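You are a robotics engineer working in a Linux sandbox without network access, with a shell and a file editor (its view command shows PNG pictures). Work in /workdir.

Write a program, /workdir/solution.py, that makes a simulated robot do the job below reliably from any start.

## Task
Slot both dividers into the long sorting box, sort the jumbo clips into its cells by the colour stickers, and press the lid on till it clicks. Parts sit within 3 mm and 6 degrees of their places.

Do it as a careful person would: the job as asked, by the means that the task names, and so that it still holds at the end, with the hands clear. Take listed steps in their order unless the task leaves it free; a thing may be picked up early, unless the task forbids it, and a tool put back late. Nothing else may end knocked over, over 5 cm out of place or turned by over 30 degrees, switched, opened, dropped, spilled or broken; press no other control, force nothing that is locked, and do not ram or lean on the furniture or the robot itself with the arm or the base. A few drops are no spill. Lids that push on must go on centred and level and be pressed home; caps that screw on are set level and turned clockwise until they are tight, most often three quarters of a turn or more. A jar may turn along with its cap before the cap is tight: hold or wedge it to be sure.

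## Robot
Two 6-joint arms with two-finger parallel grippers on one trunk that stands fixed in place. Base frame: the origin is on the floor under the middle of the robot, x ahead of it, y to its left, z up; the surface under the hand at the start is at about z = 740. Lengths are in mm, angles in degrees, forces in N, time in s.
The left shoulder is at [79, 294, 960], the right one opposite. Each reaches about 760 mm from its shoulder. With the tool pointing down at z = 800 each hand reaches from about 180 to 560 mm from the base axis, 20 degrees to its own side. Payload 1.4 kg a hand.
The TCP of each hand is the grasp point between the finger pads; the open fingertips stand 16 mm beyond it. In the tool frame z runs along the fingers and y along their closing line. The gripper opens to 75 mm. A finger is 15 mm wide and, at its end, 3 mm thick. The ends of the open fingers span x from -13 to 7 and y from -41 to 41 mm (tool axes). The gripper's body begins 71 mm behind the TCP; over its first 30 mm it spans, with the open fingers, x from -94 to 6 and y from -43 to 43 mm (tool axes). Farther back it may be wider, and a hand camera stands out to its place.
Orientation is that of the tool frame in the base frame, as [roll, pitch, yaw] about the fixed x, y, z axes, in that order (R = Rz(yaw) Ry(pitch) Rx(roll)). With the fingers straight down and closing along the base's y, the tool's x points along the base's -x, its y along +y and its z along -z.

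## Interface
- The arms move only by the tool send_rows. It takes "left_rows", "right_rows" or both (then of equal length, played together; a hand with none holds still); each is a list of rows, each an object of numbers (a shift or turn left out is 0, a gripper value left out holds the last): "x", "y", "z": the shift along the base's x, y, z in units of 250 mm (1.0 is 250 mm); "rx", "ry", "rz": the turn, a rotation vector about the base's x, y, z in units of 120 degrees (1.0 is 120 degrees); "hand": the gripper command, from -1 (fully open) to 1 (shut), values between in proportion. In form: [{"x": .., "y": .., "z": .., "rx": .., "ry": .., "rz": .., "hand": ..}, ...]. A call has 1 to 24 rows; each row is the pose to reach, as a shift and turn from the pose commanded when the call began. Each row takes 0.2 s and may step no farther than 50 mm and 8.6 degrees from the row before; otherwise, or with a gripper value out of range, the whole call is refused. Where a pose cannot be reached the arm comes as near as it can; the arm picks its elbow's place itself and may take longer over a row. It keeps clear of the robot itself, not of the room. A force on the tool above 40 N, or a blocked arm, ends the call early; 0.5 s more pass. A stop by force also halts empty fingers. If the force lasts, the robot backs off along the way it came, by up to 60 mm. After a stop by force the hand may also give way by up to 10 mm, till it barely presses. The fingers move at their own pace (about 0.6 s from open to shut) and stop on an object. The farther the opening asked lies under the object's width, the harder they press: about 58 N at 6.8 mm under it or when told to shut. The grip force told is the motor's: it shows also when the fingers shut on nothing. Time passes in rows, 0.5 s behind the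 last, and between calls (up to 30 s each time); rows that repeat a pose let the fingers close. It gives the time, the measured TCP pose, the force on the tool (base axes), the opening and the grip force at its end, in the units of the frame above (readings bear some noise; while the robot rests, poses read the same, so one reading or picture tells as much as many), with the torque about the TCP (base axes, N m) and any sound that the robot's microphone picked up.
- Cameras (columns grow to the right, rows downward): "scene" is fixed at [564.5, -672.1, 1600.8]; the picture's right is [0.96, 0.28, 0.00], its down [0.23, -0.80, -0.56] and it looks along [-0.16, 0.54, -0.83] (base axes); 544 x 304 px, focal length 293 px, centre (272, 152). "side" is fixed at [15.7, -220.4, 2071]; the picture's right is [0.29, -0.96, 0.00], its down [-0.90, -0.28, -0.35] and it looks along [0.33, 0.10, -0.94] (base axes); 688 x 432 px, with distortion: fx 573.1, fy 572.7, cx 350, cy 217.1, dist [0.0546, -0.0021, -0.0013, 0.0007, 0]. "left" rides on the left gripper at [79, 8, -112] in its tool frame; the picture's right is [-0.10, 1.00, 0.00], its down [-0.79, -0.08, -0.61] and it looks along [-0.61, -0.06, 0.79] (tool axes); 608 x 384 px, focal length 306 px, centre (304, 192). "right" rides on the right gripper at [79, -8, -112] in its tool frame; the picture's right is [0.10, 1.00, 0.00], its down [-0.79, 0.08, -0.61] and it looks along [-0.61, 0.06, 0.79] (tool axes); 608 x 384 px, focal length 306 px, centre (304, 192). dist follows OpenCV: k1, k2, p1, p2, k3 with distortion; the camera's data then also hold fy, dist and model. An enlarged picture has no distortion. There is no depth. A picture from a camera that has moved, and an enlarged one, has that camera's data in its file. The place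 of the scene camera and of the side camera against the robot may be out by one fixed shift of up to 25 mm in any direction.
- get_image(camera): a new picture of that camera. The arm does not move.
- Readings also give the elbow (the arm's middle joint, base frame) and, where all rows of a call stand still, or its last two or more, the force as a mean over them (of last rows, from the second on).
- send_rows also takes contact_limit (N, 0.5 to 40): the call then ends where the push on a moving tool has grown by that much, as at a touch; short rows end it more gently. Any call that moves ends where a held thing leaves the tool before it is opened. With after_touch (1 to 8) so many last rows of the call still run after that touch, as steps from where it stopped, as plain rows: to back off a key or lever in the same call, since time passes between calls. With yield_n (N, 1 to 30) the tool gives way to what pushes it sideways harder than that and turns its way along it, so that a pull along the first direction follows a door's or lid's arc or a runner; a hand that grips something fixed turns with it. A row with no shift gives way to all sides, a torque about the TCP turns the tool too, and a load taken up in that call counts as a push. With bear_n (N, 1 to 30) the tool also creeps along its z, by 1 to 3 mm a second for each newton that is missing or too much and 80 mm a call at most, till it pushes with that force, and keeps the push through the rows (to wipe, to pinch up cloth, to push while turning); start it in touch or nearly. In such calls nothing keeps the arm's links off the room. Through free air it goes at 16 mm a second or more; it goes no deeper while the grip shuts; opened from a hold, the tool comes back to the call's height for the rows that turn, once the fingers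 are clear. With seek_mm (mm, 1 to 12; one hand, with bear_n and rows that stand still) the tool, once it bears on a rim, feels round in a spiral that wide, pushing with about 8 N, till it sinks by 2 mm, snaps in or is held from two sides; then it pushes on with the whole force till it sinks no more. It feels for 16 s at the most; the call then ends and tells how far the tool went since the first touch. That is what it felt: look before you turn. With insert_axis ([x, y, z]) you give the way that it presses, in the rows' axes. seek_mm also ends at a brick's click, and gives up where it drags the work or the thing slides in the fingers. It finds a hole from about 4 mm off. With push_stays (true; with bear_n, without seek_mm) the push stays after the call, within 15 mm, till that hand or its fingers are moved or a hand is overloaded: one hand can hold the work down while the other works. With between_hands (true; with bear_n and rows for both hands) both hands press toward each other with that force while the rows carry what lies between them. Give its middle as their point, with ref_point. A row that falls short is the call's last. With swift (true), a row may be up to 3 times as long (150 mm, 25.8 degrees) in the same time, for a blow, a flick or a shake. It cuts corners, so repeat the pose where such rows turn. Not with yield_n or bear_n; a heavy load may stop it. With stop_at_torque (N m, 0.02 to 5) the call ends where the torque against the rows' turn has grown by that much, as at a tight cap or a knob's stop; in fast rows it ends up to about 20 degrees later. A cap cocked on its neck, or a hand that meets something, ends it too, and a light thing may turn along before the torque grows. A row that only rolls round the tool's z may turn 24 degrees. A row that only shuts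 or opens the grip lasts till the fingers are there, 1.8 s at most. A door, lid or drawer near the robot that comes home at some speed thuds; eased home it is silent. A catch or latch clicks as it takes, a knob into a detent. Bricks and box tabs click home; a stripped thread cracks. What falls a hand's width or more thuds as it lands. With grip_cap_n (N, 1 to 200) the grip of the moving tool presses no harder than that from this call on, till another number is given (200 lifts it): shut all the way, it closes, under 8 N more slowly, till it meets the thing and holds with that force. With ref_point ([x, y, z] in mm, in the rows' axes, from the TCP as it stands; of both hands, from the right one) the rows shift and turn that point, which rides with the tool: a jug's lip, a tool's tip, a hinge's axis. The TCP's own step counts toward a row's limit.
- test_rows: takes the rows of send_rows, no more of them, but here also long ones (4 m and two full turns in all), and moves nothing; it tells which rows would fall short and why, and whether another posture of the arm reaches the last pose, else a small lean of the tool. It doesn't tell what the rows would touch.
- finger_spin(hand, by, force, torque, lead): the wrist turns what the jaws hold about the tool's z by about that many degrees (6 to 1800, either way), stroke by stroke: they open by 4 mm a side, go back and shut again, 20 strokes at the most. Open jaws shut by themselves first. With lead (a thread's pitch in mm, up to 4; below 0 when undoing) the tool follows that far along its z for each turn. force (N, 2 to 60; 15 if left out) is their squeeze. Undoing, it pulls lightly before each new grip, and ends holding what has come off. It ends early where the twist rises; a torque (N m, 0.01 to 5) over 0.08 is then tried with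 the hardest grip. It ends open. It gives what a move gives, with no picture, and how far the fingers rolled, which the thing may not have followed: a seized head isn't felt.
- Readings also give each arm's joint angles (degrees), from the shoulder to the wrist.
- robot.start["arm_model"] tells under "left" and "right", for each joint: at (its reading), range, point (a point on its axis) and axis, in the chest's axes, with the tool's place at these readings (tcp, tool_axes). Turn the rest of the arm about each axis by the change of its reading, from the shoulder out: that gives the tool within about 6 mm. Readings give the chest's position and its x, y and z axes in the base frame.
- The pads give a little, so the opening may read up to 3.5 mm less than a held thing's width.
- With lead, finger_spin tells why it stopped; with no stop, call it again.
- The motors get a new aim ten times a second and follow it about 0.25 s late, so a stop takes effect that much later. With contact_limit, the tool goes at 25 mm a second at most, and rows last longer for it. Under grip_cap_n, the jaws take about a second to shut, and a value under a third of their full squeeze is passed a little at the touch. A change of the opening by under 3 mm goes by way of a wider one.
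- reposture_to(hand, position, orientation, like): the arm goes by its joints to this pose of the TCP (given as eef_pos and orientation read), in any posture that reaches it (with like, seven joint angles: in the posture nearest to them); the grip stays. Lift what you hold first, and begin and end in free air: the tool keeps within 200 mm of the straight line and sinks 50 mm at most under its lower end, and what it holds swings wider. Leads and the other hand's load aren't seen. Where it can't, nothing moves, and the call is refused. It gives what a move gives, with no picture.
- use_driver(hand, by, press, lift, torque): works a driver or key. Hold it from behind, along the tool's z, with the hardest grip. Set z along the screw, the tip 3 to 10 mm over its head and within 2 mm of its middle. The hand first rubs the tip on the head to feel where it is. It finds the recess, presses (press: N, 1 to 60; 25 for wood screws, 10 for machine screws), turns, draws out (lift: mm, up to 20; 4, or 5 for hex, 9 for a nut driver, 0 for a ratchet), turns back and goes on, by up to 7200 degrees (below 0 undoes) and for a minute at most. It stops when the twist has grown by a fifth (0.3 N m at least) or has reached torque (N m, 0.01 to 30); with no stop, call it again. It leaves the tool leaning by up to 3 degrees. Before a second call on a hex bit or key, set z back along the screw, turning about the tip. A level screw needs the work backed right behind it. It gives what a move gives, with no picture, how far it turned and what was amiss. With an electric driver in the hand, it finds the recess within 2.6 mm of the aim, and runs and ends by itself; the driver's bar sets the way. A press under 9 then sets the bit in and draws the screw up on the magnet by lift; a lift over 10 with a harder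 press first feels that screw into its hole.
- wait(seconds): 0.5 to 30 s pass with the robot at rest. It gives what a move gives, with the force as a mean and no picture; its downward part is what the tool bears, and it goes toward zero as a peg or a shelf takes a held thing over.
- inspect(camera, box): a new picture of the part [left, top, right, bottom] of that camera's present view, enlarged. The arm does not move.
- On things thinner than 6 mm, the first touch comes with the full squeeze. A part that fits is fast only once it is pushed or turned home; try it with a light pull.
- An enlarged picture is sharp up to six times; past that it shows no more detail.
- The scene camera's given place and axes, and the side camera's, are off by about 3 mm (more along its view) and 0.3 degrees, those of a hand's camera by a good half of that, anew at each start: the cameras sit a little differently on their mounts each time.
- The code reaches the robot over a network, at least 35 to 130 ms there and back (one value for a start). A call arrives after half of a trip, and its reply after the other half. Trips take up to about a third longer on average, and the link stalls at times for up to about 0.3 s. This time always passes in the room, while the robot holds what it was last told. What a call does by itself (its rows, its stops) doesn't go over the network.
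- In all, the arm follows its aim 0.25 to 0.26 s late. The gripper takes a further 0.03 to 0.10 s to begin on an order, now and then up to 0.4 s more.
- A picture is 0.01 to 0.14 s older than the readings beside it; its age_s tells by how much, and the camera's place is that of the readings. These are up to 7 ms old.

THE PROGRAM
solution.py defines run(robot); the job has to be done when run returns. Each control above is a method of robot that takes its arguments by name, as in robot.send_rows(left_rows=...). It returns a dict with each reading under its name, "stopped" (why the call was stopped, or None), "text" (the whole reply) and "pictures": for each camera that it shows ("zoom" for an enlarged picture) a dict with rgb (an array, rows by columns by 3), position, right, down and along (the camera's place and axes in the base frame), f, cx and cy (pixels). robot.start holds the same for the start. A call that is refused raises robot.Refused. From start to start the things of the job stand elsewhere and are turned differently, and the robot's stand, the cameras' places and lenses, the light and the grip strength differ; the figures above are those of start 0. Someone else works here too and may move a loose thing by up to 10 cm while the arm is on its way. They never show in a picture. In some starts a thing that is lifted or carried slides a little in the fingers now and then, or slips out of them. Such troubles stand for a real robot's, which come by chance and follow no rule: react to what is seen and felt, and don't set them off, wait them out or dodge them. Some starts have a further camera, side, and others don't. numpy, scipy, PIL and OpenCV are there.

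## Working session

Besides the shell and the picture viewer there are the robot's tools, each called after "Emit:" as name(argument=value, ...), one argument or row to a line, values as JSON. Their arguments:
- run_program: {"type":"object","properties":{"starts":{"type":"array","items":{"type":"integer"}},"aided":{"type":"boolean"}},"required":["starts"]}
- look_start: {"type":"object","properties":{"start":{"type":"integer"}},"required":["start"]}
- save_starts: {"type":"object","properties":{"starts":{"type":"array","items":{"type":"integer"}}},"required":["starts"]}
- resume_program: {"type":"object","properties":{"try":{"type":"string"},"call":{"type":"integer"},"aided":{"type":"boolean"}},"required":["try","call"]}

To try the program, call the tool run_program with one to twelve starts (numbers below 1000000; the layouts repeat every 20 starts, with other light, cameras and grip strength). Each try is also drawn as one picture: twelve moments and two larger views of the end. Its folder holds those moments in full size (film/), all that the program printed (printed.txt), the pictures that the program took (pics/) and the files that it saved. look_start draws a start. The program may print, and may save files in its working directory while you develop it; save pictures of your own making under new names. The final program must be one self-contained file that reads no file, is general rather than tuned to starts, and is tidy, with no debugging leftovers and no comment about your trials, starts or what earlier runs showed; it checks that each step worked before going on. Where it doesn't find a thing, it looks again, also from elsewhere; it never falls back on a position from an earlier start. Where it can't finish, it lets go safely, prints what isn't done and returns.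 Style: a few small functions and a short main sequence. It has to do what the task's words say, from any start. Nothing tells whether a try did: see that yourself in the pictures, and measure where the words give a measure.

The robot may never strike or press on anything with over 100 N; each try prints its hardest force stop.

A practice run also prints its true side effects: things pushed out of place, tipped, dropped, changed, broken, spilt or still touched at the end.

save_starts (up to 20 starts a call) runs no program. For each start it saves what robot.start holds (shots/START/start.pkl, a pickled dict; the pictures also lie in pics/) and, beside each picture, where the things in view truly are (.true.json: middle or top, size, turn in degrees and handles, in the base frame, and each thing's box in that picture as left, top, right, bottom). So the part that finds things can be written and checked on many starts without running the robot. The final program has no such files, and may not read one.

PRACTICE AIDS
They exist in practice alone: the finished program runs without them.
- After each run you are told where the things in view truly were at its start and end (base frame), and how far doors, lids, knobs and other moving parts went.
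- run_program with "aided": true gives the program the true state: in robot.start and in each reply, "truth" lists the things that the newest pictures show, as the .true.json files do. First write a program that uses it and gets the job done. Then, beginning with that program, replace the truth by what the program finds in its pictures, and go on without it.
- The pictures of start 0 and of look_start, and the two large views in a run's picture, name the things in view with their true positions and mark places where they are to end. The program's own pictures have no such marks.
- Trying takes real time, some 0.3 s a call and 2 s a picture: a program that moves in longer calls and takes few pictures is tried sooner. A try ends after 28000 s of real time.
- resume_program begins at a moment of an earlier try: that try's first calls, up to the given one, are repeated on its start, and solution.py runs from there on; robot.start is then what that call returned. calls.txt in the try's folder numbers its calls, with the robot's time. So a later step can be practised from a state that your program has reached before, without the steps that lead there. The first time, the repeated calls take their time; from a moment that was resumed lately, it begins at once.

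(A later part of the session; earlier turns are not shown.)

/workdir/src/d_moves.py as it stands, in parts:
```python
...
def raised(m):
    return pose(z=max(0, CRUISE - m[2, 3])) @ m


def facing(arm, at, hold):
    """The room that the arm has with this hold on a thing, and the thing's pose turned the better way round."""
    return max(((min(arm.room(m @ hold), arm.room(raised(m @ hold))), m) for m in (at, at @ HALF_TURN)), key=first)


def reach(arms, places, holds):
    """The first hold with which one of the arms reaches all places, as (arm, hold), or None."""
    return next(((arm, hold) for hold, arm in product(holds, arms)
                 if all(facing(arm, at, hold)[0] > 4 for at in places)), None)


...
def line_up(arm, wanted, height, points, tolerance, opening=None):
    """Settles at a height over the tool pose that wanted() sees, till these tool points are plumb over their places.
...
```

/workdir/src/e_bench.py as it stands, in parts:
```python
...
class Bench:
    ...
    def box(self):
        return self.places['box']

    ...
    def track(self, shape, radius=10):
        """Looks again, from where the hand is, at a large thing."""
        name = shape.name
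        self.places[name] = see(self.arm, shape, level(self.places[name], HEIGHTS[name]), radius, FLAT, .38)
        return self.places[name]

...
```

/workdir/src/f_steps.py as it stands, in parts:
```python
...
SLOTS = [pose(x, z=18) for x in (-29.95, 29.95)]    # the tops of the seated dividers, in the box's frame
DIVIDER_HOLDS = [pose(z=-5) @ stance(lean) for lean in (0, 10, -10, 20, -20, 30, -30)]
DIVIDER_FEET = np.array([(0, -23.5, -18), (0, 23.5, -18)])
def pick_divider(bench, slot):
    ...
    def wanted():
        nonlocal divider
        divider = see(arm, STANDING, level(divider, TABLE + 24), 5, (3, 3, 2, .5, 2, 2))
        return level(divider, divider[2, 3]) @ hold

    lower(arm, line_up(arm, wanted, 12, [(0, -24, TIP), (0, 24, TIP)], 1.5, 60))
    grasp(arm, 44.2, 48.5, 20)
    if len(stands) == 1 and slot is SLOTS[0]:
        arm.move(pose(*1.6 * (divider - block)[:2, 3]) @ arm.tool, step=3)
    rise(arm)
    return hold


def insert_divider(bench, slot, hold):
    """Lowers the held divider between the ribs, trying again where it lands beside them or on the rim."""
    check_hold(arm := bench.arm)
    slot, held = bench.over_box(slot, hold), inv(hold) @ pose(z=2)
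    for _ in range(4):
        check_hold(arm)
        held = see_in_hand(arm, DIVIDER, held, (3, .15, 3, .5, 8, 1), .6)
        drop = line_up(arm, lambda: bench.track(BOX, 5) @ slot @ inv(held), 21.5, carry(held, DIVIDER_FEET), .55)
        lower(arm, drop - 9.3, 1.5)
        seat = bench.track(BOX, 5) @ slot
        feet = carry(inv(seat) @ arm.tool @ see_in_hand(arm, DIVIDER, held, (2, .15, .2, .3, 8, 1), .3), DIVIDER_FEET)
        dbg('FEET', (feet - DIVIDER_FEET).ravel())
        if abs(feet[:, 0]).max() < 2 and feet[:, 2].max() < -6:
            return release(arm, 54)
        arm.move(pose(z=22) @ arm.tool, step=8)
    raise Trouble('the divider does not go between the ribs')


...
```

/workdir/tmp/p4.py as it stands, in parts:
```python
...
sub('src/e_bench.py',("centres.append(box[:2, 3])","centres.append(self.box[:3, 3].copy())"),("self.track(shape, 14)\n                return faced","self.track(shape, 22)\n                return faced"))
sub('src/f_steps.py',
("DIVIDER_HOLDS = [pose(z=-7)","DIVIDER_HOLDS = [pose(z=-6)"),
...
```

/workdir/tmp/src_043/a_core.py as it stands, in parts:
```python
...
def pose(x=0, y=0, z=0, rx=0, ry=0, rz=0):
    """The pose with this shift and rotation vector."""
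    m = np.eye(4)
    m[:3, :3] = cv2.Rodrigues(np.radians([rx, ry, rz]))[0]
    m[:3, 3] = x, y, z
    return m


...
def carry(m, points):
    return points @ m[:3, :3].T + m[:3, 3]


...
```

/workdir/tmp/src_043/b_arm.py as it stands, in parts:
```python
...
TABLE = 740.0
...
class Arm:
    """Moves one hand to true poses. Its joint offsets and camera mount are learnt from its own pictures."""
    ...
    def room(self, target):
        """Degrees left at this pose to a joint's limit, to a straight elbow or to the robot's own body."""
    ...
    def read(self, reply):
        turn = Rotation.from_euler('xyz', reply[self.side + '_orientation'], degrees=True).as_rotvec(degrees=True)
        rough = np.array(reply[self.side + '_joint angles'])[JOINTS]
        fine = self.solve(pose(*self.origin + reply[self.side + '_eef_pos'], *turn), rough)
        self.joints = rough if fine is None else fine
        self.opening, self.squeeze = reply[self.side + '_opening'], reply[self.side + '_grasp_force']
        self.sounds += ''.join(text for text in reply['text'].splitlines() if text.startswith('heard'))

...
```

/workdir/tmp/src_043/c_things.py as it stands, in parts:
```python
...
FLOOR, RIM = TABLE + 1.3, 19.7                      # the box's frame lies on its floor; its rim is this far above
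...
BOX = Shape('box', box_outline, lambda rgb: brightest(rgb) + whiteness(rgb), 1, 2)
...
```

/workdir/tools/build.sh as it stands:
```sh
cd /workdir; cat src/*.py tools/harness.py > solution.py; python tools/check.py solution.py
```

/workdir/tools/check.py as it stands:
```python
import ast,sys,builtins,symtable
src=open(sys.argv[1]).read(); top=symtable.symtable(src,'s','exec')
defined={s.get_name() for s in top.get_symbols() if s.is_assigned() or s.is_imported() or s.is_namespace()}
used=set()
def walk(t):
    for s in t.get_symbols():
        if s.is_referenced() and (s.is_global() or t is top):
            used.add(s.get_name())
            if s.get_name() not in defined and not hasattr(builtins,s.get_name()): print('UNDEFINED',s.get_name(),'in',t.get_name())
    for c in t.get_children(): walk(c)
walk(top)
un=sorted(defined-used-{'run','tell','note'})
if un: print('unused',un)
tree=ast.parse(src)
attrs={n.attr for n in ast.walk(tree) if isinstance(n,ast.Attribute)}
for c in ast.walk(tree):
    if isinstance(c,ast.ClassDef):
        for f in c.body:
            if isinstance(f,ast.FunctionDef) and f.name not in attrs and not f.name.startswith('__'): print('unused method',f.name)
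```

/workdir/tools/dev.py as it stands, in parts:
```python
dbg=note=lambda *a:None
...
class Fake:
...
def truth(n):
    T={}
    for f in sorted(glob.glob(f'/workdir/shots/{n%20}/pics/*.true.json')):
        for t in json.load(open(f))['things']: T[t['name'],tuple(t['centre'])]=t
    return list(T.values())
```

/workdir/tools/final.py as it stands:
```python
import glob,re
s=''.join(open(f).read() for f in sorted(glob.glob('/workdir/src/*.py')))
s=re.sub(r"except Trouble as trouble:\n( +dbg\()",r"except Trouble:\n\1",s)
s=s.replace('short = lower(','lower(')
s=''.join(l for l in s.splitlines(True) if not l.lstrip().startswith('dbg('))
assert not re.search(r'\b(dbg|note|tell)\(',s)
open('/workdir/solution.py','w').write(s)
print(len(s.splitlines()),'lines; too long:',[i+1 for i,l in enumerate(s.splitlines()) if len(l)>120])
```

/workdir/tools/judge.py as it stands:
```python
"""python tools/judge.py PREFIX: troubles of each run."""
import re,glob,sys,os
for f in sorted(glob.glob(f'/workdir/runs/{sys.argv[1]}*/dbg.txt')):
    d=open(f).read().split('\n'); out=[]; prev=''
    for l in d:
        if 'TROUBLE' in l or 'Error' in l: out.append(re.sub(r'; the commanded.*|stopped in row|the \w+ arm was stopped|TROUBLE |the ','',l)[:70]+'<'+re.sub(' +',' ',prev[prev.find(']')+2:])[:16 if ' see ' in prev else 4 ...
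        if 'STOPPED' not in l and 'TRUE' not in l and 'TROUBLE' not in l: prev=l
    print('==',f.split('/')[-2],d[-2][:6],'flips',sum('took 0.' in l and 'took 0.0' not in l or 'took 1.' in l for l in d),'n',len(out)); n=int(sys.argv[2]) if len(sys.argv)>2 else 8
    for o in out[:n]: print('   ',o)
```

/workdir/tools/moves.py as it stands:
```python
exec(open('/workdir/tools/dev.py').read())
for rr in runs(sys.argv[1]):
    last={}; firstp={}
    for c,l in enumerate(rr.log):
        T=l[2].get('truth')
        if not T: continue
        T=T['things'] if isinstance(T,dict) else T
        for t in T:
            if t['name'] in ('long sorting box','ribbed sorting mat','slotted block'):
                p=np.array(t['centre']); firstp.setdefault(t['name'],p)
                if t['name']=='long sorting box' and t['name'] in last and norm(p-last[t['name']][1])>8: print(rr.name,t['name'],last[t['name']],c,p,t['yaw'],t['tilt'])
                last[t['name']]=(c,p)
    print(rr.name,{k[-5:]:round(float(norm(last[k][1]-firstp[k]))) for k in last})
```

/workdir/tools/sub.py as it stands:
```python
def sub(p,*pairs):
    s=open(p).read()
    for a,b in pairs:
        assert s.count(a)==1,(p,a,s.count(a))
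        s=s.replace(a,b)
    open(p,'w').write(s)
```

```bash
cd /workdir && cat > tmp/q.py <<'E'
exec(open('/workdir/tools/dev.py').read())
import re
L=(0, 10, -10, 20, -20, 30, -30)
for n in range(20):
    arms=[Arm(Fake(n),s) for s in ('right','left')]
    TT=truth(n); T={t['name']:t for t in TT}; b=T['long sorting box']; dv=[t for t in TT if t['name']=='box divider']
    block=pose(*np.mean([d['centre'] for d in dv],0)[:2],TABLE+14,rz=dv[0]['yaw']); box=pose(*b['centre'][:2],FLOOR,rz=b['yaw'])
    stands=[block@pose(x, z=10) for x in (-25, 25) if reach(arms, [block @ pose(x)], DIVIDER_HOLDS)]
    out=[]
    for s in SLOTS:
        for tips in ((0,),(-5,5)):
            ch=reach(arms,[box@s@pose(ry=t) for t in tips]+stands,DIVIDER_HOLDS)
            out.append(ch and (ch[0].side[0],[l for l,h in zip(L,DIVIDER_HOLDS) if h is ch[1]][0],[round(float(facing(ch[0],box@s@pose(ry=t),ch[1])[0])) for t in (-8,0,8)]))
    print(n,out)
tips=[float(m.split()[4]) for f in glob.glob('runs/04[2-8]*/dbg.txt') for m in re.findall(r'see divider \S+ \[([^\]]*)\] 79',open(f).read())]
print(len(tips),np.percentile(tips,[0,5,25,50,75,95,100]))
E
python tmp/q.py
```

```text
0 [('r', 0, [8, 12, 16]), ('r', 0, [8, 12, 16]), ('r', 0, [15, 18, 20]), ('r', 0, [15, 18, 20])]
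1 [('r', 0, [17, 14, 10]), ('r', 0, [17, 14, 10]), ('r', 0, [11, 5, -35]), ('r', 10, [15, 12, 7])]
2 [('r', 0, [14, 18, 21]), ('r', 0, [14, 18, 21]), ('r', 0, [27, 25, 22]), ('r', 0, [27, 25, 22])]
3 [('r', 0, [6, 17, 22]), ('r', 0, [6, 17, 22]), ('r', 0, [23, 20, 17]), ('r', 0, [23, 20, 17])]
4 [('r', 0, [9, 12, 15]), ('r', 0, [9, 12, 15]), ('r', 0, [14, 16, 18]), ('r', 0, [14, 16, 18])]
5 [('r', 0, [23, 20, 17]), ('r', 0, [23, 20, 17]), ('r', 0, [18, 15, 11]), ('r', 0, [18, 15, 11])]
6 [('r', 10, [-99, 9, 13]), ('r', 10, [-99, 9, 13]), ('r', 0, [6, 11, 15]), ('r', 0, [6, 11, 15])]
7 [('r', 0, [27, 25, 23]), ('r', 0, [27, 25, 23]), ('r', 0, [23, 21, 18]), ('r', 0, [23, 21, 18])]
8 [('r', 0, [20, 27, 25]), ('r', 0, [20, 27, 25]), ('r', 0, [26, 24, 21]), ('r', 0, [26, 24, 21])]
9 [('r', 0, [19, 17, 15]), ('r', 0, [19, 17, 15]), ('r', 0, [15, 13, 9]), ('r', 0, [15, 13, 9])]
10 [('r', 0, [23, 21, 19]), ('r', 0, [23, 21, 19]), ('r', 0, [19, 17, 15]), ('r', 0, [19, 17, 15])]
11 [('r', 0, [18, 18, 18]), ('r', 0, [18, 18, 18]), ('r', 0, [18, 18, 17]), ('r', 0, [18, 18, 17])]
12 [('r', 0, [20, 19, 17]), ('r', 0, [20, 19, 17]), ('r', 0, [17, 15, 13]), ('r', 0, [17, 15, 13])]
13 [('r', 0, [13, 16, 18]), ('r', 0, [13, 16, 18]), ('r', 0, [18, 20, 22]), ('r', 0, [18, 20, 22])]
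14 [('r', 0, [14, 15, 17]), ('r', 0, [14, 15, 17]), ('r', 0, [19, 19, 19]), ('r', 0, [19, 19, 19])]
15 [('r', 0, [14, 10, 2]), ('r', 0, [14, 10, 2]), ('r', 10, [12, 7, -99]), ('r', 20, [17, 14, 9])]
16 [('r', 0, [8, 11, 14]), ('r', 0, [8, 11, 14]), ('r', 0, [13, 16, 17]), ('r', 0, [13, 16, 17])]
17 [('r', 0, [24, 24, 23]), ('r', 0, [24, 24, 23]), ('r', 0, [23, 22, 20]), ('r', 0, [23, 22, 20])]
18 [('r', 0, [12, 12, 12]), ('r', 0, [12, 12, 12]), ('r', 0, [12, 12, 12]), ('r', 0, [12, 12, 12])]
19 [('r', 0, [19, 21, 23]), ('r', 0, [19, 21, 23]), ('r', 0, [23, 24, 15]), ('r', 0, [23, 24, 15])]
74 [-9.95 -6.44 -4.92 -1.62 -0.93  0.2   0.73]
```

```bash
cd /workdir && cat > tmp/q.py <<'E'
import re,glob
for f in sorted(glob.glob('runs/0[24]*/dbg.txt')):
    n=int(f.split('start')[1].split('/')[0])
    if n%20 in (1,6,15) and f[5:8]>='021':
        s=open(f).read()
        print(f[5:17],n%20,[(int(c),float(m.split()[4])) for c,m in re.findall(r'\[(\d+)\] see divider \S+ \[([^\]]*)\] (?:79|80|78)',s)],re.findall(r'TROUBLE (?:insert|fetch|seat).*',s))
E
python tmp/q.py | cut -c1-250
```

```text
022_start201 1 [(67, -5.22), (101, -1.19)] []
022_start206 6 [(69, -1.31), (97, -5.5)] []
023_start235 15 [(67, -1.32), (95, -2.14)] []
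042_start266 6 [(69, -1.45), (89, -0.05), (117, -1.08)] []
042_start275 15 [(67, -1.62), (87, -0.18), (115, -4.49), (165, -2.36)] ['TROUBLE seat_divider the divider does not sit in its slot']
044_start286 6 [(70, -1.18), (110, -0.81)] []
048_start301 1 [(68, -4.98), (100, -6.59), (105, -2.17)] ['TROUBLE insert_divider the right arm cannot reach [ 534. -238.  795.]']
048_start306 6 [(69, -2.82), (101, -0.46)] []
048_start315 15 [(67, 0.12), (97, -1.8)] []
```

```bash
cd /workdir && cat > tmp/e.py <<'E'
import sys; sys.path.insert(0,'tools')
from sub import sub
sub('src/f_steps.py',
('''trying again where it lands beside them or on the rim."""
''','''trying again where it lands beside them or on the rim.

    At the end of the arm's reach it may go in a little aslant."""
'''),
('''        drop = line_up(arm, lambda: bench.track(BOX, 5) @ slot @ inv(held), 21.5, carry(held, DIVIDER_FEET), .55)
''','''        aims = [slot @ pose(z=-18, ry=slant) @ pose(z=18) @ inv(held) for slant in (0, 2, -2, 4, -4, 6, -6)]
        aim = max(aims, key=lambda aim: min(arm.room(raised(bench.box @ aim)), 2))
        drop = line_up(arm, lambda: bench.track(BOX, 5) @ aim, 21.5, carry(held, DIVIDER_FEET), .55)
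'''),
("pose(*1.6 * (divider","pose(*1.5 * (divider"))
E
python tmp/e.py; sh tools/build.sh
```

```text
unused ['_sys']
```

Emit:
run_program(
  starts=[321,341,326,335,337,338,322,323,328,331,334,336],
  aided=true,
)

```text
start 321: the program ran to its end; ended at 684 s after 515 calls; force stops 0; side effects: none; picture: runs/049_start321/film.png
truly, at the start (base frame, mm): long sorting box middle [510.0, -255.0, 750.0], turned 34.0 degrees; box divider middle [379.0, -335.0, 755.0], turned -94.0 degrees; box divider middle [375.0, -385.0, 755.0], turned -94.0 degrees; jumbo clip middle [392.0, 37.0, 751.0], turned -87.0 degrees; jumbo clip middle [405.0, -46.0, 751.0], turned 84.0 degrees; jumbo clip middle [439.0, 42.0, 751.0], turned -78.0 degrees; jumbo clip middle [451.0, -42.0, 751.0], turned 114.0 degrees; jumbo clip middle [481.0, 45.0, 751.0], turned -71.0 degrees; jumbo clip middle [492.0, -37.0, 751.0], turned 84.0 degrees; jumbo clip middle [526.0, 50.0, 751.0], turned 99.0 degrees; jumbo clip middle [573.0, 57.0, 751.0], turned -91.0 degrees; jumbo clip middle [583.0, -27.0, 751.0], turned -91.0 degrees; long box lid middle [469.0, -531.0, 744.0], turned -121.0 degrees; ribbed sorting mat middle [488.0, 5.0, 745.0], turned -83.0 degrees; slotted block middle [377.0, -360.0, 747.0], turned -94.0 degrees; sorting chart middle [729.0, -250.0, 873.0], turned -90.0 degrees
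truly, at the end (base frame, mm): long sorting box middle [508.0, -253.0, 750.0], turned 35.0 degrees; box divider middle [533.0, -236.0, 751.0], turned -145.0 degrees; box divider middle [484.0, -270.0, 751.0], turned -145.0 degrees; jumbo clip middle [566.0, -229.0, 743.0], turned -139.0 degrees; jumbo clip middle [464.0, -293.0, 743.0], turned 34.0 degrees; jumbo clip middle [504.0, -242.0, 743.0], turned -148.0 degrees; jumbo clip middle [515.0, -263.0, 743.0], turned 34.0 degrees; jumbo clip middle [550.0, -209.0, 743.0], turned -146.0 degrees; jumbo clip middle [565.0, -229.0, 744.0], turned 36.0 degrees; jumbo clip middle [517.0, -264.0, 744.0], turned 33.0 degrees; jumbo clip middle [505.0, -245.0, 744.0], turned -139.0 degrees; jumbo clip middle [471.0, -298.0, 744.0], turned -147.0 degrees; jumbo clip middle [552.0, -208.0, 744.0], turned -146.0 degrees; long box lid middle [508.0, -253.0, 758.0], turned -145.0 degrees; slotted block middle [377.0, -359.0, 747.0], turned -94.0 degrees
The dividers are in, the clips are sorted and the lid has clicked on.

start 341: the program ran to its end; ended at 714 s after 565 calls; force stops 0; side effects: none; picture: runs/049_start341/film.png
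truly, at the start (base frame, mm): long sorting box middle [510.0, -255.0, 750.0], turned 34.0 degrees; box divider middle [379.0, -335.0, 755.0], turned -94.0 degrees; box divider middle [375.0, -385.0, 755.0], turned -94.0 degrees; jumbo clip middle [392.0, 37.0, 751.0], turned -87.0 degrees; jumbo clip middle [405.0, -46.0, 751.0], turned 84.0 degrees; jumbo clip middle [439.0, 42.0, 751.0], turned -78.0 degrees; jumbo clip middle [451.0, -42.0, 751.0], turned 114.0 degrees; jumbo clip middle [481.0, 45.0, 751.0], turned -71.0 degrees; jumbo clip middle [492.0, -37.0, 751.0], turned 84.0 degrees; jumbo clip middle [526.0, 50.0, 751.0], turned 99.0 degrees; jumbo clip middle [540.0, -30.0, 751.0], turned -92.0 degrees; jumbo clip middle [573.0, 57.0, 751.0], turned -91.0 degrees; jumbo clip middle [583.0, -27.0, 751.0], turned -91.0 degrees; long box lid middle [469.0, -531.0, 744.0], turned -121.0 degrees; slotted block middle [377.0, -360.0, 747.0], turned -94.0 degrees; ribbed sorting mat middle [488.0, 5.0, 745.0], turned -83.0 degrees
truly, at the end (base frame, mm): long sorting box middle [508.0, -249.0, 750.0], turned 35.0 degrees; box divider middle [532.0, -232.0, 751.0], turned -145.0 degrees; box divider middle [484.0, -266.0, 751.0], turned -146.0 degrees; jumbo clip middle [567.0, -225.0, 744.0], turned -141.0 degrees; jumbo clip middle [468.0, -299.0, 743.0], turned 36.0 degrees; jumbo clip middle [502.0, -238.0, 743.0], turned -152.0 degrees; jumbo clip middle [516.0, -259.0, 743.0], turned 46.0 degrees; jumbo clip middle [551.0, -204.0, 743.0], turned -144.0 degrees; jumbo clip middle [561.0, -222.0, 743.0], turned 31.0 degrees; jumbo clip middle [515.0, -258.0, 744.0], turned 34.0 degrees; jumbo clip middle [501.0, -238.0, 744.0], turned -146.0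 degrees; jumbo clip middle [467.0, -289.0, 744.0], turned -148.0 degrees; jumbo clip middle [550.0, -205.0, 744.0], turned -147.0 degrees; long box lid middle [508.0, -249.0, 758.0], turned -145.0 degrees; slotted block middle [377.0, -360.0, 747.0], turned -94.0 degrees
The dividers are in, the clips are sorted and the lid has clicked on.

start 326: the program ran to its end; ended at 889 s after 688 calls; force stops 0; side effects: none; picture: runs/049_start326/film.png
truly, at the start (base frame, mm): long sorting box middle [516.0, -179.0, 750.0], turned -137.0 degrees; box divider middle [437.0, -327.0, 755.0], turned -113.0 degrees; box divider middle [418.0, -373.0, 755.0], turned -113.0 degrees; jumbo clip middle [416.0, 101.0, 751.0], turned -99.0 degrees; jumbo clip middle [411.0, 17.0, 751.0], turned 71.0 degrees; jumbo clip middle [463.0, 95.0, 751.0], turned -90.0 degrees; jumbo clip middle [456.0, 11.0, 751.0], turned 102.0 degrees; jumbo clip middle [505.0, 89.0, 751.0], turned -83.0 degrees; jumbo clip middle [498.0, 7.0, 751.0], turned 72.0 degrees; jumbo clip middle [550.0, 85.0, 751.0], turned 87.0 degrees; jumbo clip middle [546.0, 4.0, 751.0], turned -104.0 degrees; jumbo clip middle [597.0, 82.0, 751.0], turned -103.0 degrees; jumbo clip middle [589.0, -3.0, 751.0], turned -104.0 degrees; long box lid middle [577.0, -385.0, 744.0], turned -83.0 degrees; ribbed sorting mat middle [503.0, 49.0, 745.0], turned -95.0 degrees; slotted block middle [428.0, -350.0, 747.0], turned -113.0 degrees
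truly, at the end (base frame, mm): long sorting box middle [503.0, -177.0, 750.0], turned -136.0 degrees; box divider middle [482.0, -198.0, 751.0], turned -136.0 degrees; box divider middle [525.0, -156.0, 751.0], turned -136.0 degrees; jumbo clip middle [452.0, -209.0, 744.0], turned -134.0 degrees; jumbo clip middle [537.0, -128.0, 743.0], turned 44.0 degrees; jumbo clip middle [512.0, -187.0, 743.0], turned -137.0 degrees; jumbo clip middle [493.0, -169.0, 743.0], turned 38.0 degrees; jumbo clip middle [469.0, -228.0, 743.0], turned -135.0 degrees; jumbo clip middle [453.0, -206.0, 743.0], turned 51.0 degrees; jumbo clip middle [490.0, -164.0, 744.0], turned 44.0 degrees; jumbo clip middle [514.0, -183.0, 744.0], turned -137.0 degrees; jumbo clip middle [538.0, -126.0, 744.0], turned -136.0 degrees; jumbo clip middle [469.0, -227.0, 744.0], turned -136.0 degrees; long box lid middle [503.0, -177.0, 758.0], turned 44.0 degrees; slotted block middle [427.0, -351.0, 747.0], turned -113.0 degrees
The dividers are in, the clips are sorted and the lid has clicked on.

start 335: the program ran to its end; ended at 837 s after 594 calls; force stops 0; side effects: none; picture: runs/049_start335/film.png
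truly, at the start (base frame, mm): long sorting box middle [518.0, -157.0, 750.0], turned 2.0 degrees; box divider middle [419.0, -344.0, 755.0], turned -84.0 degrees; box divider middle [424.0, -394.0, 755.0], turned -84.0 degrees; jumbo clip middle [407.0, 73.0, 751.0], turned -90.0 degrees; jumbo clip middle [414.0, -11.0, 751.0], turned 80.0 degrees; jumbo clip middle [453.0, 74.0, 751.0], turned -82.0 degrees; jumbo clip middle [460.0, -10.0, 751.0], turned 111.0 degrees; jumbo clip middle [496.0, 75.0, 751.0], turned -74.0 degrees; jumbo clip middle [502.0, -8.0, 751.0], turned 81.0 degrees; jumbo clip middle [541.0, 77.0, 751.0], turned 96.0 degrees; jumbo clip middle [550.0, -3.0, 751.0], turned -95.0 degrees; jumbo clip middle [588.0, 81.0, 751.0], turned -95.0 degrees; jumbo clip middle [593.0, -3.0, 751.0], turned -95.0 degrees; long box lid middle [543.0, -464.0, 744.0], turned -68.0 degrees; slotted block middle [421.0, -369.0, 747.0], turned -84.0 degrees; ribbed sorting mat middle [500.0, 34.0, 745.0], turned -86.0 degrees
truly, at the end (base frame, mm): long sorting box middle [525.0, -163.0, 750.0], turned 0.0 degrees; box divider middle [554.0, -163.0, 751.0], turned 0.0 degrees; box divider middle [495.0, -163.0, 751.0], turned 0.0 degrees; jumbo clip middle [587.0, -178.0, 743.0], turned -179.0 degrees; jumbo clip middle [466.0, -170.0, 743.0], turned 3.0 degrees; jumbo clip middle [523.0, -150.0, 743.0], turned 180.0 degrees; jumbo clip middle [526.0, -174.0, 743.0], turned -1.0 degrees; jumbo clip middle [583.0, -151.0, 743.0], turned 171.0 degrees; jumbo clip middle [584.0, -172.0, 744.0], turned 7.0 degrees; jumbo clip middle [526.0, -176.0, 744.0], turned 0.0 degrees; jumbo clip middle [526.0, -150.0, 744.0], turned -179.0 degrees; jumbo clip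 middle [465.0, -178.0, 744.0], turned 179.0 degrees; jumbo clip middle [584.0, -150.0, 744.0], turned -177.0 degrees; long box lid middle [525.0, -163.0, 758.0], turned 0.0 degrees; slotted block middle [421.0, -367.0, 747.0], turned -84.0 degrees
The dividers are in, the clips are sorted and the lid has clicked on.

start 337: the program ran to its end; ended at 628 s after 497 calls; force stops 0; side effects: none; picture: runs/049_start337/film.png
truly, at the start (base frame, mm): long sorting box middle [339.0, -100.0, 750.0], turned -33.0 degrees; box divider middle [230.0, -244.0, 755.0], turned -124.0 degrees; box divider middle [202.0, -286.0, 755.0], turned -124.0 degrees; jumbo clip middle [245.0, 139.0, 751.0], turned -96.0 degrees; jumbo clip middle [244.0, 55.0, 751.0], turned 74.0 degrees; jumbo clip middle [291.0, 136.0, 751.0], turned -88.0 degrees; jumbo clip middle [289.0, 52.0, 751.0], turned 105.0 degrees; jumbo clip middle [334.0, 132.0, 751.0], turned -80.0 degrees; jumbo clip middle [331.0, 49.0, 751.0], turned 75.0 degrees; jumbo clip middle [379.0, 130.0, 751.0], turned 90.0 degrees; jumbo clip middle [379.0, 49.0, 751.0], turned -101.0 degrees; jumbo clip middle [427.0, 129.0, 751.0], turned -101.0 degrees; jumbo clip middle [422.0, 44.0, 751.0], turned -101.0 degrees; long box lid middle [363.0, -403.0, 744.0], turned -88.0 degrees; ribbed sorting mat middle [334.0, 91.0, 745.0], turned -92.0 degrees; slotted block middle [216.0, -265.0, 747.0], turned -124.0 degrees
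truly, at the end (base frame, mm): long sorting box middle [336.0, -107.0, 750.0], turned -32.0 degrees; box divider middle [310.0, -92.0, 751.0], turned 148.0 degrees; box divider middle [361.0, -124.0, 751.0], turned -32.0 degrees; jumbo clip middle [379.0, -147.0, 744.0], turned 137.0 degrees; jumbo clip middle [276.0, -88.0, 743.0], turned 150.0 degrees; jumbo clip middle [336.0, -100.0, 744.0], turned 149.0 degrees; jumbo clip middle [327.0, -115.0, 743.0], turned -22.0 degrees; jumbo clip middle [389.0, -128.0, 744.0], turned 136.0 degrees; jumbo clip middle [380.0, -146.0, 743.0], turned -31.0 degrees; jumbo clip middle [329.0, -119.0, 744.0], turned -36.0 degrees; jumbo clip middle [345.0, -94.0, 743.0], turned 149.0 degrees; jumbo clip middle [275.0, -91.0, 744.0], turned -32.0 degrees; jumbo clip middle [393.0, -127.0, 743.0], turned 148.0 degrees; long box lid middle [336.0, -107.0, 758.0], turned -32.0 degrees; slotted block middle [238.0, -234.0, 747.0], turned -124.0 degrees; inner lead USB-A plug middle [570.0, -632.0, 754.0], turned 90.0 degrees
The dividers are in, the clips are sorted and the lid has clicked on.

start 338: the program ran to its end; ended at 671 s after 497 calls; force stops 0; side effects: none; picture: runs/049_start338/film.png
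truly, at the start (base frame, mm): long sorting box middle [507.0, -144.0, 750.0], turned -70.0 degrees; box divider middle [425.0, -289.0, 755.0], turned -98.0 degrees; box divider middle [418.0, -338.0, 755.0], turned -98.0 degrees; jumbo clip middle [356.0, 137.0, 751.0], turned -98.0 degrees; jumbo clip middle [352.0, 52.0, 751.0], turned 72.0 degrees; jumbo clip middle [403.0, 132.0, 751.0], turned -90.0 degrees; jumbo clip middle [397.0, 47.0, 751.0], turned 103.0 degrees; jumbo clip middle [445.0, 126.0, 751.0], turned -83.0 degrees; jumbo clip middle [439.0, 43.0, 751.0], turned 73.0 degrees; jumbo clip middle [490.0, 122.0, 751.0], turned 87.0 degrees; jumbo clip middle [487.0, 41.0, 751.0], turned -103.0 degrees; jumbo clip middle [538.0, 119.0, 751.0], turned -103.0 degrees; jumbo clip middle [530.0, 35.0, 751.0], turned -103.0 degrees; long box lid middle [518.0, -396.0, 744.0], turned -83.0 degrees; ribbed sorting mat middle [444.0, 85.0, 745.0], turned -94.0 degrees; slotted block middle [422.0, -313.0, 747.0], turned -98.0 degrees
truly, at the end (base frame, mm): long sorting box middle [500.0, -146.0, 750.0], turned -72.0 degrees; box divider middle [509.0, -175.0, 751.0], turned 107.0 degrees; box divider middle [491.0, -117.0, 751.0], turned -72.0 degrees; jumbo clip middle [508.0, -206.0, 749.0], turned 107.0 degrees; jumbo clip middle [470.0, -92.0, 743.0], turned 106.0 degrees; jumbo clip middle [511.0, -142.0, 744.0], turned 104.0 degrees; jumbo clip middle [491.0, -150.0, 743.0], turned -71.0 degrees; jumbo clip middle [532.0, -201.0, 743.0], turned 115.0 degrees; jumbo clip middle [508.0, -208.0, 743.0], turned -71.0 degrees; jumbo clip middle [483.0, -151.0, 744.0], turned -72.0 degrees; jumbo clip middle [513.0, -143.0, 743.0], turned 109.0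 degrees; jumbo clip middle [477.0, -93.0, 744.0], turned 108.0 degrees; jumbo clip middle [530.0, -200.0, 744.0], turned 109.0 degrees; long box lid middle [500.0, -146.0, 758.0], turned 108.0 degrees; slotted block middle [422.0, -313.0, 747.0], turned -98.0 degrees
The dividers are in, the clips are sorted and the lid has clicked on.

start 322: the program ran to its end; ended at 715 s after 542 calls; force stops 0; side effects: none; picture: runs/049_start322/film.png
truly, at the start (base frame, mm): long sorting box middle [273.0, -147.0, 750.0], turned 52.0 degrees; box divider middle [315.0, -279.0, 755.0], turned -85.0 degrees; box divider middle [319.0, -329.0, 755.0], turned -85.0 degrees; jumbo clip middle [204.0, 121.0, 751.0], turned -96.0 degrees; jumbo clip middle [203.0, 37.0, 751.0], turned 74.0 degrees; jumbo clip middle [251.0, 118.0, 751.0], turned -88.0 degrees; jumbo clip middle [249.0, 34.0, 751.0], turned 105.0 degrees; jumbo clip middle [293.0, 114.0, 751.0], turned -80.0 degrees; jumbo clip middle [291.0, 31.0, 751.0], turned 75.0 degrees; jumbo clip middle [339.0, 111.0, 751.0], turned 89.0 degrees; jumbo clip middle [339.0, 31.0, 751.0], turned -101.0 degrees; jumbo clip middle [386.0, 110.0, 751.0], turned -101.0 degrees; jumbo clip middle [381.0, 26.0, 751.0], turned -101.0 degrees; long box lid middle [273.0, -483.0, 744.0], turned 86.0 degrees; ribbed sorting mat middle [294.0, 73.0, 745.0], turned -92.0 degrees; sorting chart middle [573.0, -120.0, 873.0], turned -89.0 degrees
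truly, at the end (base frame, mm): long sorting box middle [274.0, -146.0, 750.0], turned 52.0 degrees; box divider middle [293.0, -122.0, 751.0], turned -128.0 degrees; box divider middle [256.0, -169.0, 751.0], turned 52.0 degrees; jumbo clip middle [317.0, -103.0, 744.0], turned -128.0 degrees; jumbo clip middle [246.0, -202.0, 744.0], turned 34.0 degrees; jumbo clip middle [270.0, -141.0, 744.0], turned -128.0 degrees; jumbo clip middle [285.0, -153.0, 743.0], turned 52.0 degrees; jumbo clip middle [301.0, -90.0, 744.0], turned -136.0 degrees; jumbo clip middle [323.0, -110.0, 743.0], turned 52.0 degrees; jumbo clip middle [282.0, -155.0, 744.0], turned 37.0 degrees; jumbo clip middle [267.0, -139.0, 743.0], turned -124.0 degrees; jumbo clip middle [247.0, -203.0, 743.0], turned -119.0 degrees; jumbo clip middle [301.0, -92.0, 743.0], turned -128.0 degrees; long box lid middle [274.0, -146.0, 758.0], turned -128.0 degrees; slotted block middle [317.0, -305.0, 747.0], turned -85.0 degrees; inner lead USB-A plug middle [570.0, -682.0, 754.0], turned 90.0 degrees
The dividers are in, the clips are sorted and the lid has clicked on.

start 323: the program ran to its end; ended at 692 s after 525 calls; force stops 0; side effects: none; picture: runs/049_start323/film.png
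truly, at the start (base frame, mm): long sorting box middle [284.0, -70.0, 750.0], turned 33.0 degrees; box divider middle [254.0, -196.0, 755.0], turned -89.0 degrees; box divider middle [255.0, -246.0, 755.0], turned -89.0 degrees; jumbo clip middle [202.0, 201.0, 751.0], turned -94.0 degrees; jumbo clip middle [204.0, 117.0, 751.0], turned 76.0 degrees; jumbo clip middle [248.0, 199.0, 751.0], turned -86.0 degrees; jumbo clip middle [249.0, 115.0, 751.0], turned 107.0 degrees; jumbo clip middle [291.0, 197.0, 751.0], turned -78.0 degrees; jumbo clip middle [291.0, 114.0, 751.0], turned 77.0 degrees; jumbo clip middle [336.0, 196.0, 751.0], turned 92.0 degrees; jumbo clip middle [339.0, 115.0, 751.0], turned -99.0 degrees; jumbo clip middle [384.0, 197.0, 751.0], turned -99.0 degrees; jumbo clip middle [382.0, 112.0, 751.0], turned -99.0 degrees; long box lid middle [373.0, -367.0, 744.0], turned -108.0 degrees; ribbed sorting mat middle [293.0, 156.0, 745.0], turned -90.0 degrees; slotted block middle [254.0, -220.0, 747.0], turned -89.0 degrees
truly, at the end (base frame, mm): long sorting box middle [285.0, -68.0, 750.0], turned 33.0 degrees; box divider middle [309.0, -52.0, 751.0], turned 34.0 degrees; box divider middle [260.0, -85.0, 751.0], turned 34.0 degrees; jumbo clip middle [339.0, -40.0, 744.0], turned -147.0 degrees; jumbo clip middle [242.0, -112.0, 744.0], turned 33.0 degrees; jumbo clip middle [277.0, -56.0, 744.0], turned 30.0 degrees; jumbo clip middle [290.0, -80.0, 743.0], turned 34.0 degrees; jumbo clip middle [327.0, -28.0, 744.0], turned 32.0 degrees; jumbo clip middle [338.0, -48.0, 743.0], turned 24.0 degrees; jumbo clip middle [294.0, -75.0, 744.0], turned 34.0 degrees; jumbo clip middle [275.0, -58.0, 743.0], turned 34.0 degrees; jumbo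 clip middle [239.0, -113.0, 743.0], turned 31.0 degrees; jumbo clip middle [331.0, -24.0, 743.0], turned -159.0 degrees; long box lid middle [285.0, -68.0, 758.0], turned -147.0 degrees; slotted block middle [254.0, -220.0, 747.0], turned -89.0 degrees; ribbed sorting mat middle [329.0, 155.0, 745.0], turned -91.0 degrees
The dividers are in, the clips are sorted and the lid has clicked on.

start 328: the program ran to its end; ended at 586 s after 440 calls; force stops 0; side effects: none; picture: runs/049_start328/film.png
truly, at the start (base frame, mm): long sorting box middle [337.0, -246.0, 750.0], turned -16.0 degrees; box divider middle [308.0, -413.0, 755.0], turned -108.0 degrees; box divider middle [293.0, -461.0, 755.0], turned -108.0 degrees; jumbo clip middle [266.0, 5.0, 751.0], turned -88.0 degrees; jumbo clip middle [277.0, -79.0, 751.0], turned 82.0 degrees; jumbo clip middle [313.0, 8.0, 751.0], turned -80.0 degrees; jumbo clip middle [322.0, -76.0, 751.0], turned 113.0 degrees; jumbo clip middle [355.0, 10.0, 751.0], turned -72.0 degrees; jumbo clip middle [364.0, -72.0, 751.0], turned 83.0 degrees; jumbo clip middle [400.0, 14.0, 751.0], turned 98.0 degrees; jumbo clip middle [412.0, -66.0, 751.0], turned -93.0 degrees; jumbo clip middle [447.0, 20.0, 751.0], turned -93.0 degrees; jumbo clip middle [455.0, -64.0, 751.0], turned -93.0 degrees; long box lid middle [407.0, -437.0, 744.0], turned -100.0 degrees; ribbed sorting mat middle [361.0, -30.0, 745.0], turned -84.0 degrees; slotted block middle [301.0, -437.0, 747.0], turned -108.0 degrees
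truly, at the end (base frame, mm): long sorting box middle [336.0, -249.0, 750.0], turned -15.0 degrees; box divider middle [365.0, -257.0, 751.0], turned -15.0 degrees; box divider middle [308.0, -241.0, 751.0], turned -16.0 degrees; jumbo clip middle [392.0, -277.0, 743.0], turned 165.0 degrees; jumbo clip middle [278.0, -244.0, 743.0], turned -13.0 degrees; jumbo clip middle [340.0, -241.0, 743.0], turned 173.0 degrees; jumbo clip middle [334.0, -262.0, 743.0], turned -16.0 degrees; jumbo clip middle [397.0, -256.0, 743.0], turned 169.0 degrees; jumbo clip middle [390.0, -277.0, 744.0], turned -15.0 degrees; jumbo clip middle [333.0, -261.0, 744.0], turned -16.0 degrees; jumbo clip middle [342.0, -244.0, 744.0], turned 164.0 degrees; jumbo clip middle [274.0, -249.0, 744.0], turned 161.0 degrees; jumbo clip middle [398.0, -259.0, 744.0], turned 165.0 degrees; long box lid middle [336.0, -249.0, 758.0], turned -16.0 degrees; slotted block middle [301.0, -436.0, 747.0], turned -107.0 degrees; sorting chart middle [612.0, -345.0, 873.0], turned -89.0 degrees
The dividers are in, the clips are sorted and the lid has clicked on.

start 331: the program ran to its end; ended at 658 s after 499 calls; force stops 0; side effects: none; picture: runs/049_start331/film.png
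truly, at the start (base frame, mm): long sorting box middle [449.0, -132.0, 750.0], turned 109.0 degrees; box divider middle [360.0, -302.0, 755.0], turned -84.0 degrees; box divider middle [365.0, -351.0, 755.0], turned -84.0 degrees; jumbo clip middle [373.0, 154.0, 751.0], turned -94.0 degrees; jumbo clip middle [376.0, 69.0, 751.0], turned 77.0 degrees; jumbo clip middle [420.0, 153.0, 751.0], turned -85.0 degrees; jumbo clip middle [421.0, 68.0, 751.0], turned 107.0 degrees; jumbo clip middle [462.0, 150.0, 751.0], turned -78.0 degrees; jumbo clip middle [463.0, 68.0, 751.0], turned 77.0 degrees; jumbo clip middle [508.0, 150.0, 751.0], turned 92.0 degrees; jumbo clip middle [511.0, 69.0, 751.0], turned -99.0 degrees; jumbo clip middle [555.0, 151.0, 751.0], turned -98.0 degrees; jumbo clip middle [554.0, 67.0, 751.0], turned -98.0 degrees; long box lid middle [457.0, -361.0, 744.0], turned 83.0 degrees; ribbed sorting mat middle [464.0, 110.0, 745.0], turned -90.0 degrees; slotted block middle [362.0, -326.0, 747.0], turned -84.0 degrees
truly, at the end (base frame, mm): long sorting box middle [445.0, -131.0, 750.0], turned 109.0 degrees; box divider middle [435.0, -103.0, 751.0], turned -71.0 degrees; box divider middle [454.0, -160.0, 751.0], turned -71.0 degrees; jumbo clip middle [442.0, -69.0, 743.0], turned -71.0 degrees; jumbo clip middle [478.0, -184.0, 743.0], turned -64.0 degrees; jumbo clip middle [431.0, -133.0, 743.0], turned -79.0 degrees; jumbo clip middle [457.0, -127.0, 743.0], turned 110.0 degrees; jumbo clip middle [415.0, -77.0, 743.0], turned -70.0 degrees; jumbo clip middle [432.0, -73.0, 743.0], turned 109.0 degrees; jumbo clip middle [454.0, -125.0, 744.0], turned 116.0 degrees; jumbo clip middle [431.0, -134.0, 744.0], turned -66.0 degrees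; jumbo clip middle [477.0, -181.0, 744.0], turned -70.0 degrees; jumbo clip middle [417.0, -78.0, 744.0], turned -66.0 degrees; long box lid middle [445.0, -131.0, 758.0], turned -71.0 degrees; slotted block middle [362.0, -325.0, 747.0], turned -84.0 degrees
The dividers are in, the clips are sorted and the lid has clicked on.

start 334: the program ran to its end; ended at 696 s after 514 calls; force stops 0; side effects: none; picture: runs/049_start334/film.png
truly, at the start (base frame, mm): long sorting box middle [457.0, -159.0, 750.0], turned -86.0 degrees; box divider middle [375.0, -241.0, 755.0], turned -80.0 degrees; box divider middle [384.0, -290.0, 755.0], turned -80.0 degrees; jumbo clip middle [316.0, 121.0, 751.0], turned -73.0 degrees; jumbo clip middle [348.0, 43.0, 751.0], turned 97.0 degrees; jumbo clip middle [361.0, 136.0, 751.0], turned -65.0 degrees; jumbo clip middle [391.0, 57.0, 751.0], turned 128.0 degrees; jumbo clip middle [401.0, 149.0, 751.0], turned -57.0 degrees; jumbo clip middle [431.0, 71.0, 751.0], turned 98.0 degrees; jumbo clip middle [444.0, 164.0, 751.0], turned 113.0 degrees; jumbo clip middle [475.0, 90.0, 751.0], turned -78.0 degrees; jumbo clip middle [488.0, 182.0, 751.0], turned -78.0 degrees; jumbo clip middle [517.0, 102.0, 751.0], turned -78.0 degrees; long box lid middle [514.0, -436.0, 744.0], turned 105.0 degrees; slotted block middle [379.0, -265.0, 747.0], turned -80.0 degrees; ribbed sorting mat middle [417.0, 111.0, 745.0], turned -69.0 degrees
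truly, at the end (base frame, mm): long sorting box middle [459.0, -158.0, 750.0], turned -87.0 degrees; box divider middle [461.0, -187.0, 751.0], turned -87.0 degrees; box divider middle [458.0, -128.0, 751.0], turned -87.0 degrees; jumbo clip middle [444.0, -219.0, 743.0], turned -87.0 degrees; jumbo clip middle [442.0, -98.0, 743.0], turned 93.0 degrees; jumbo clip middle [474.0, -156.0, 743.0], turned -87.0 degrees; jumbo clip middle [447.0, -155.0, 743.0], turned 86.0 degrees; jumbo clip middle [479.0, -216.0, 743.0], turned -88.0 degrees; jumbo clip middle [455.0, -216.0, 743.0], turned 93.0 degrees; jumbo clip middle [448.0, -155.0, 744.0], turned 108.0 degrees; jumbo clip middle [473.0, -153.0, 744.0], turned -89.0 degrees; jumbo clip middle [449.0, -96.0, 744.0], turned -86.0 degrees; jumbo clip middle [470.0, -215.0, 744.0], turned -88.0 degrees; long box lid middle [459.0, -158.0, 758.0], turned -87.0 degrees; slotted block middle [379.0, -265.0, 747.0], turned -80.0 degrees; ribbed sorting mat middle [418.0, 112.0, 745.0], turned -69.0 degrees
The dividers are in, the clips are sorted and the lid has clicked on.

start 336: the program ran to its end; ended at 720 s after 549 calls; force stops 0; side effects: none; picture: runs/049_start336/film.png
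truly, at the start (base frame, mm): long sorting box middle [468.0, -142.0, 750.0], turned -104.0 degrees; box divider middle [491.0, -308.0, 755.0], turned -83.0 degrees; box divider middle [497.0, -358.0, 755.0], turned -83.0 degrees; jumbo clip middle [359.0, 120.0, 751.0], turned -79.0 degrees; jumbo clip middle [383.0, 39.0, 751.0], turned 92.0 degrees; jumbo clip middle [404.0, 131.0, 751.0], turned -70.0 degrees; jumbo clip middle [427.0, 49.0, 751.0], turned 122.0 degrees; jumbo clip middle [446.0, 139.0, 751.0], turned -63.0 degrees; jumbo clip middle [468.0, 60.0, 751.0], turned 92.0 degrees; jumbo clip middle [490.0, 151.0, 751.0], turned 107.0 degrees; jumbo clip middle [514.0, 74.0, 751.0], turned -84.0 degrees; jumbo clip middle [535.0, 164.0, 751.0], turned -83.0 degrees; jumbo clip middle [556.0, 82.0, 751.0], turned -83.0 degrees; long box lid middle [468.0, -456.0, 744.0], turned -2.0 degrees; ribbed sorting mat middle [458.0, 101.0, 745.0], turned -75.0 degrees; slotted block middle [494.0, -333.0, 747.0], turned -83.0 degrees
truly, at the end (base frame, mm): long sorting box middle [461.0, -138.0, 750.0], turned -107.0 degrees; box divider middle [453.0, -167.0, 751.0], turned -107.0 degrees; box divider middle [470.0, -109.0, 751.0], turned -107.0 degrees; jumbo clip middle [435.0, -192.0, 743.0], turned -115.0 degrees; jumbo clip middle [464.0, -78.0, 743.0], turned 82.0 degrees; jumbo clip middle [475.0, -143.0, 743.0], turned -106.0 degrees; jumbo clip middle [453.0, -131.0, 743.0], turned 81.0 degrees; jumbo clip middle [457.0, -201.0, 743.0], turned -93.0 degrees; jumbo clip middle [438.0, -191.0, 744.0], turned 73.0 degrees; jumbo clip middle [451.0, -133.0, 744.0], turned 73.0 degrees; jumbo clip middle [473.0, -144.0, 744.0], turned -114.0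 degrees; jumbo clip middle [460.0, -78.0, 744.0], turned -107.0 degrees; jumbo clip middle [455.0, -200.0, 744.0], turned -109.0 degrees; long box lid middle [461.0, -138.0, 758.0], turned 73.0 degrees; slotted block middle [494.0, -332.0, 747.0], turned -83.0 degrees
The dividers are in, the clips are sorted and the lid has clicked on.
```

```bash
cd /workdir; python tools/judge.py 049 | cut -c1-200; python tools/moves.py 049; python tools/final.py && python tools/check.py solution.py; grep -n "dbg\|note(\|tell(" solution.py; python -m pyflakes solution.py 2>&1 | head
```

```text
== 049_start321 [511]  flips 0 n 0
== 049_start322 [538]  flips 2 n 0
== 049_start323 [521]  flips 4 n 0
== 049_start326 [684]  flips 3 n 3
    [508] left hand got no hold<took 0.20 32.30
    [632] set_lid lid does not go over rim<LID 0.93 [-1.06 0.14 -4.64 -1.1 0.29 -0.7 ]
    [646] set_lid lid does not go over rim<LID 0.92 [-1.18 -0.03 -2.18 -1.18 -1.15 -1.0
== 049_start328 [436]  flips 1 n 0
== 049_start331 [495]  flips 2 n 0
== 049_start334 [510]  flips 2 n 0
== 049_start335 [590]  flips 0 n 0
== 049_start336 [545]  flips 1 n 0
== 049_start337 [493]  flips 2 n 0
== 049_start338 [493]  flips 1 n 0
== 049_start341 [561]  flips 2 n 3
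    [249] drop_clip :  6 (right hand): held thing left tool<took 9.20 22.30
    [250] drop_clip right hand has no hold<took 9.20 22.30
    [251] right hand has no hold<took 9.20 22.30
049_start321 {'g box': 3, 'g mat': 2, 'block': 1}
049_start322 {'g box': 1, 'g mat': 37, 'block': 1}
049_start323 {'g box': 2, 'g mat': 36, 'block': 0}
049_start326 {'g box': 13, 'g mat': 34, 'block': 1}
049_start328 {'g box': 3, 'g mat': 0, 'block': 1}
049_start331 {'g box': 4, 'g mat': 1, 'block': 1}
049_start334 {'g box': 2, 'block': 0, 'g mat': 1}
049_start335 {'g box': 9, 'block': 2, 'g mat': 34}
049_start336 {'g box': 8, 'g mat': 0, 'block': 1}
049_start337 {'g box': 8, 'g mat': 1, 'block': 38}
049_start338 {'g box': 7, 'g mat': 1, 'block': 0}
049_start341 {'g box': 6, 'block': 0, 'g mat': 1}
1287 lines; too long: []
python3.13: No module named pyflakes
```

```bash
cd /workdir && cp solution.py tmp/final_050.py; grep -n -i "trial\|start \?[0-9]\|earlier\|debug\|truth\|open(" solution.py; awk -F'[][]' '($2>=496 && $2<=525)' runs/049_start326/dbg.txt | cut -c1-130
```

```text
377:        trial = [self.forward(begin)] + self.ramp(begin, end, 6)
378:        rows = 6 * max(max(norm(d[:3]) / step, norm(d[3:]) / 7.5) for d in map(twist, inv(trial[:-1]) @ trial[1:]))
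[497] see clip 0.99 [ 2.82 -6.61 -4.26 -0.12  0.05 -1.52] 745.74
[497] tint [0.11 0.93]
[497] CLIP 0 0 left [-7.99 -6.99] [564.57  80.96 745.74]
[499] see clip 0.99 [ 0.8   0.05 -0.77  0.01 -0.24  0.16] 744.97
[501] see clip 0.99 [-0.31  0.03  0.75  0.02 -0.22 -0.19] 745.72
[501] miss [-0.67 -1.11  8.  ]
[502] short 6.60
[503] took 0.10 43.60
[505] took 0.30 30.60
[507] took 0.20 32.30
[508] TROUBLE the left hand got no hold
[512] see clip 1.00 [ 0.77  6.24 -6.02 -0.03  0.45 -2.03] 743.98
[512] tint [0.1  0.96]
[512] CLIP 0 0 left [-7.99 -6.99] [577.54  79.94 743.98]
[514] see clip 0.99 [ 1.18  0.22  0.36 -0.06  0.45 -0.17] 744.35
[514] tint [0.1  0.96]
[514] CLIP 0 0 left [-8. -0.] [577.44  78.74 744.35]
[517] see clip 0.95 [ 5.07  1.9   1.7   0.09 -0.31  0.05] 746.05
[517] tint [0.09 0.97]
[517] CLIP 0 0 left [  7.92 -19.97] [577.9   73.35 746.05]
[519] see clip 0.93 [-0.31 -0.25 -0.81 -0.01 -0.23  0.16] 745.24
[521] see clip 0.90 [ 1.53 -0.62 -0.28  0.02 -0.19 -0.16] 744.95
[521] miss [ 0.64 -1.8  15.43]
[523] see clip 0.90 [-0.18  0.08  0.23  0.01 -0.12 -0.02] 745.18
[523] miss [-0.84 -3.21 16.68]
[525] see clip 0.92 [-0.14  0.15  0.67  0.03 -0.11  0.05] 745.85
[525] miss [-0.69 -2.54 14.49]
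```

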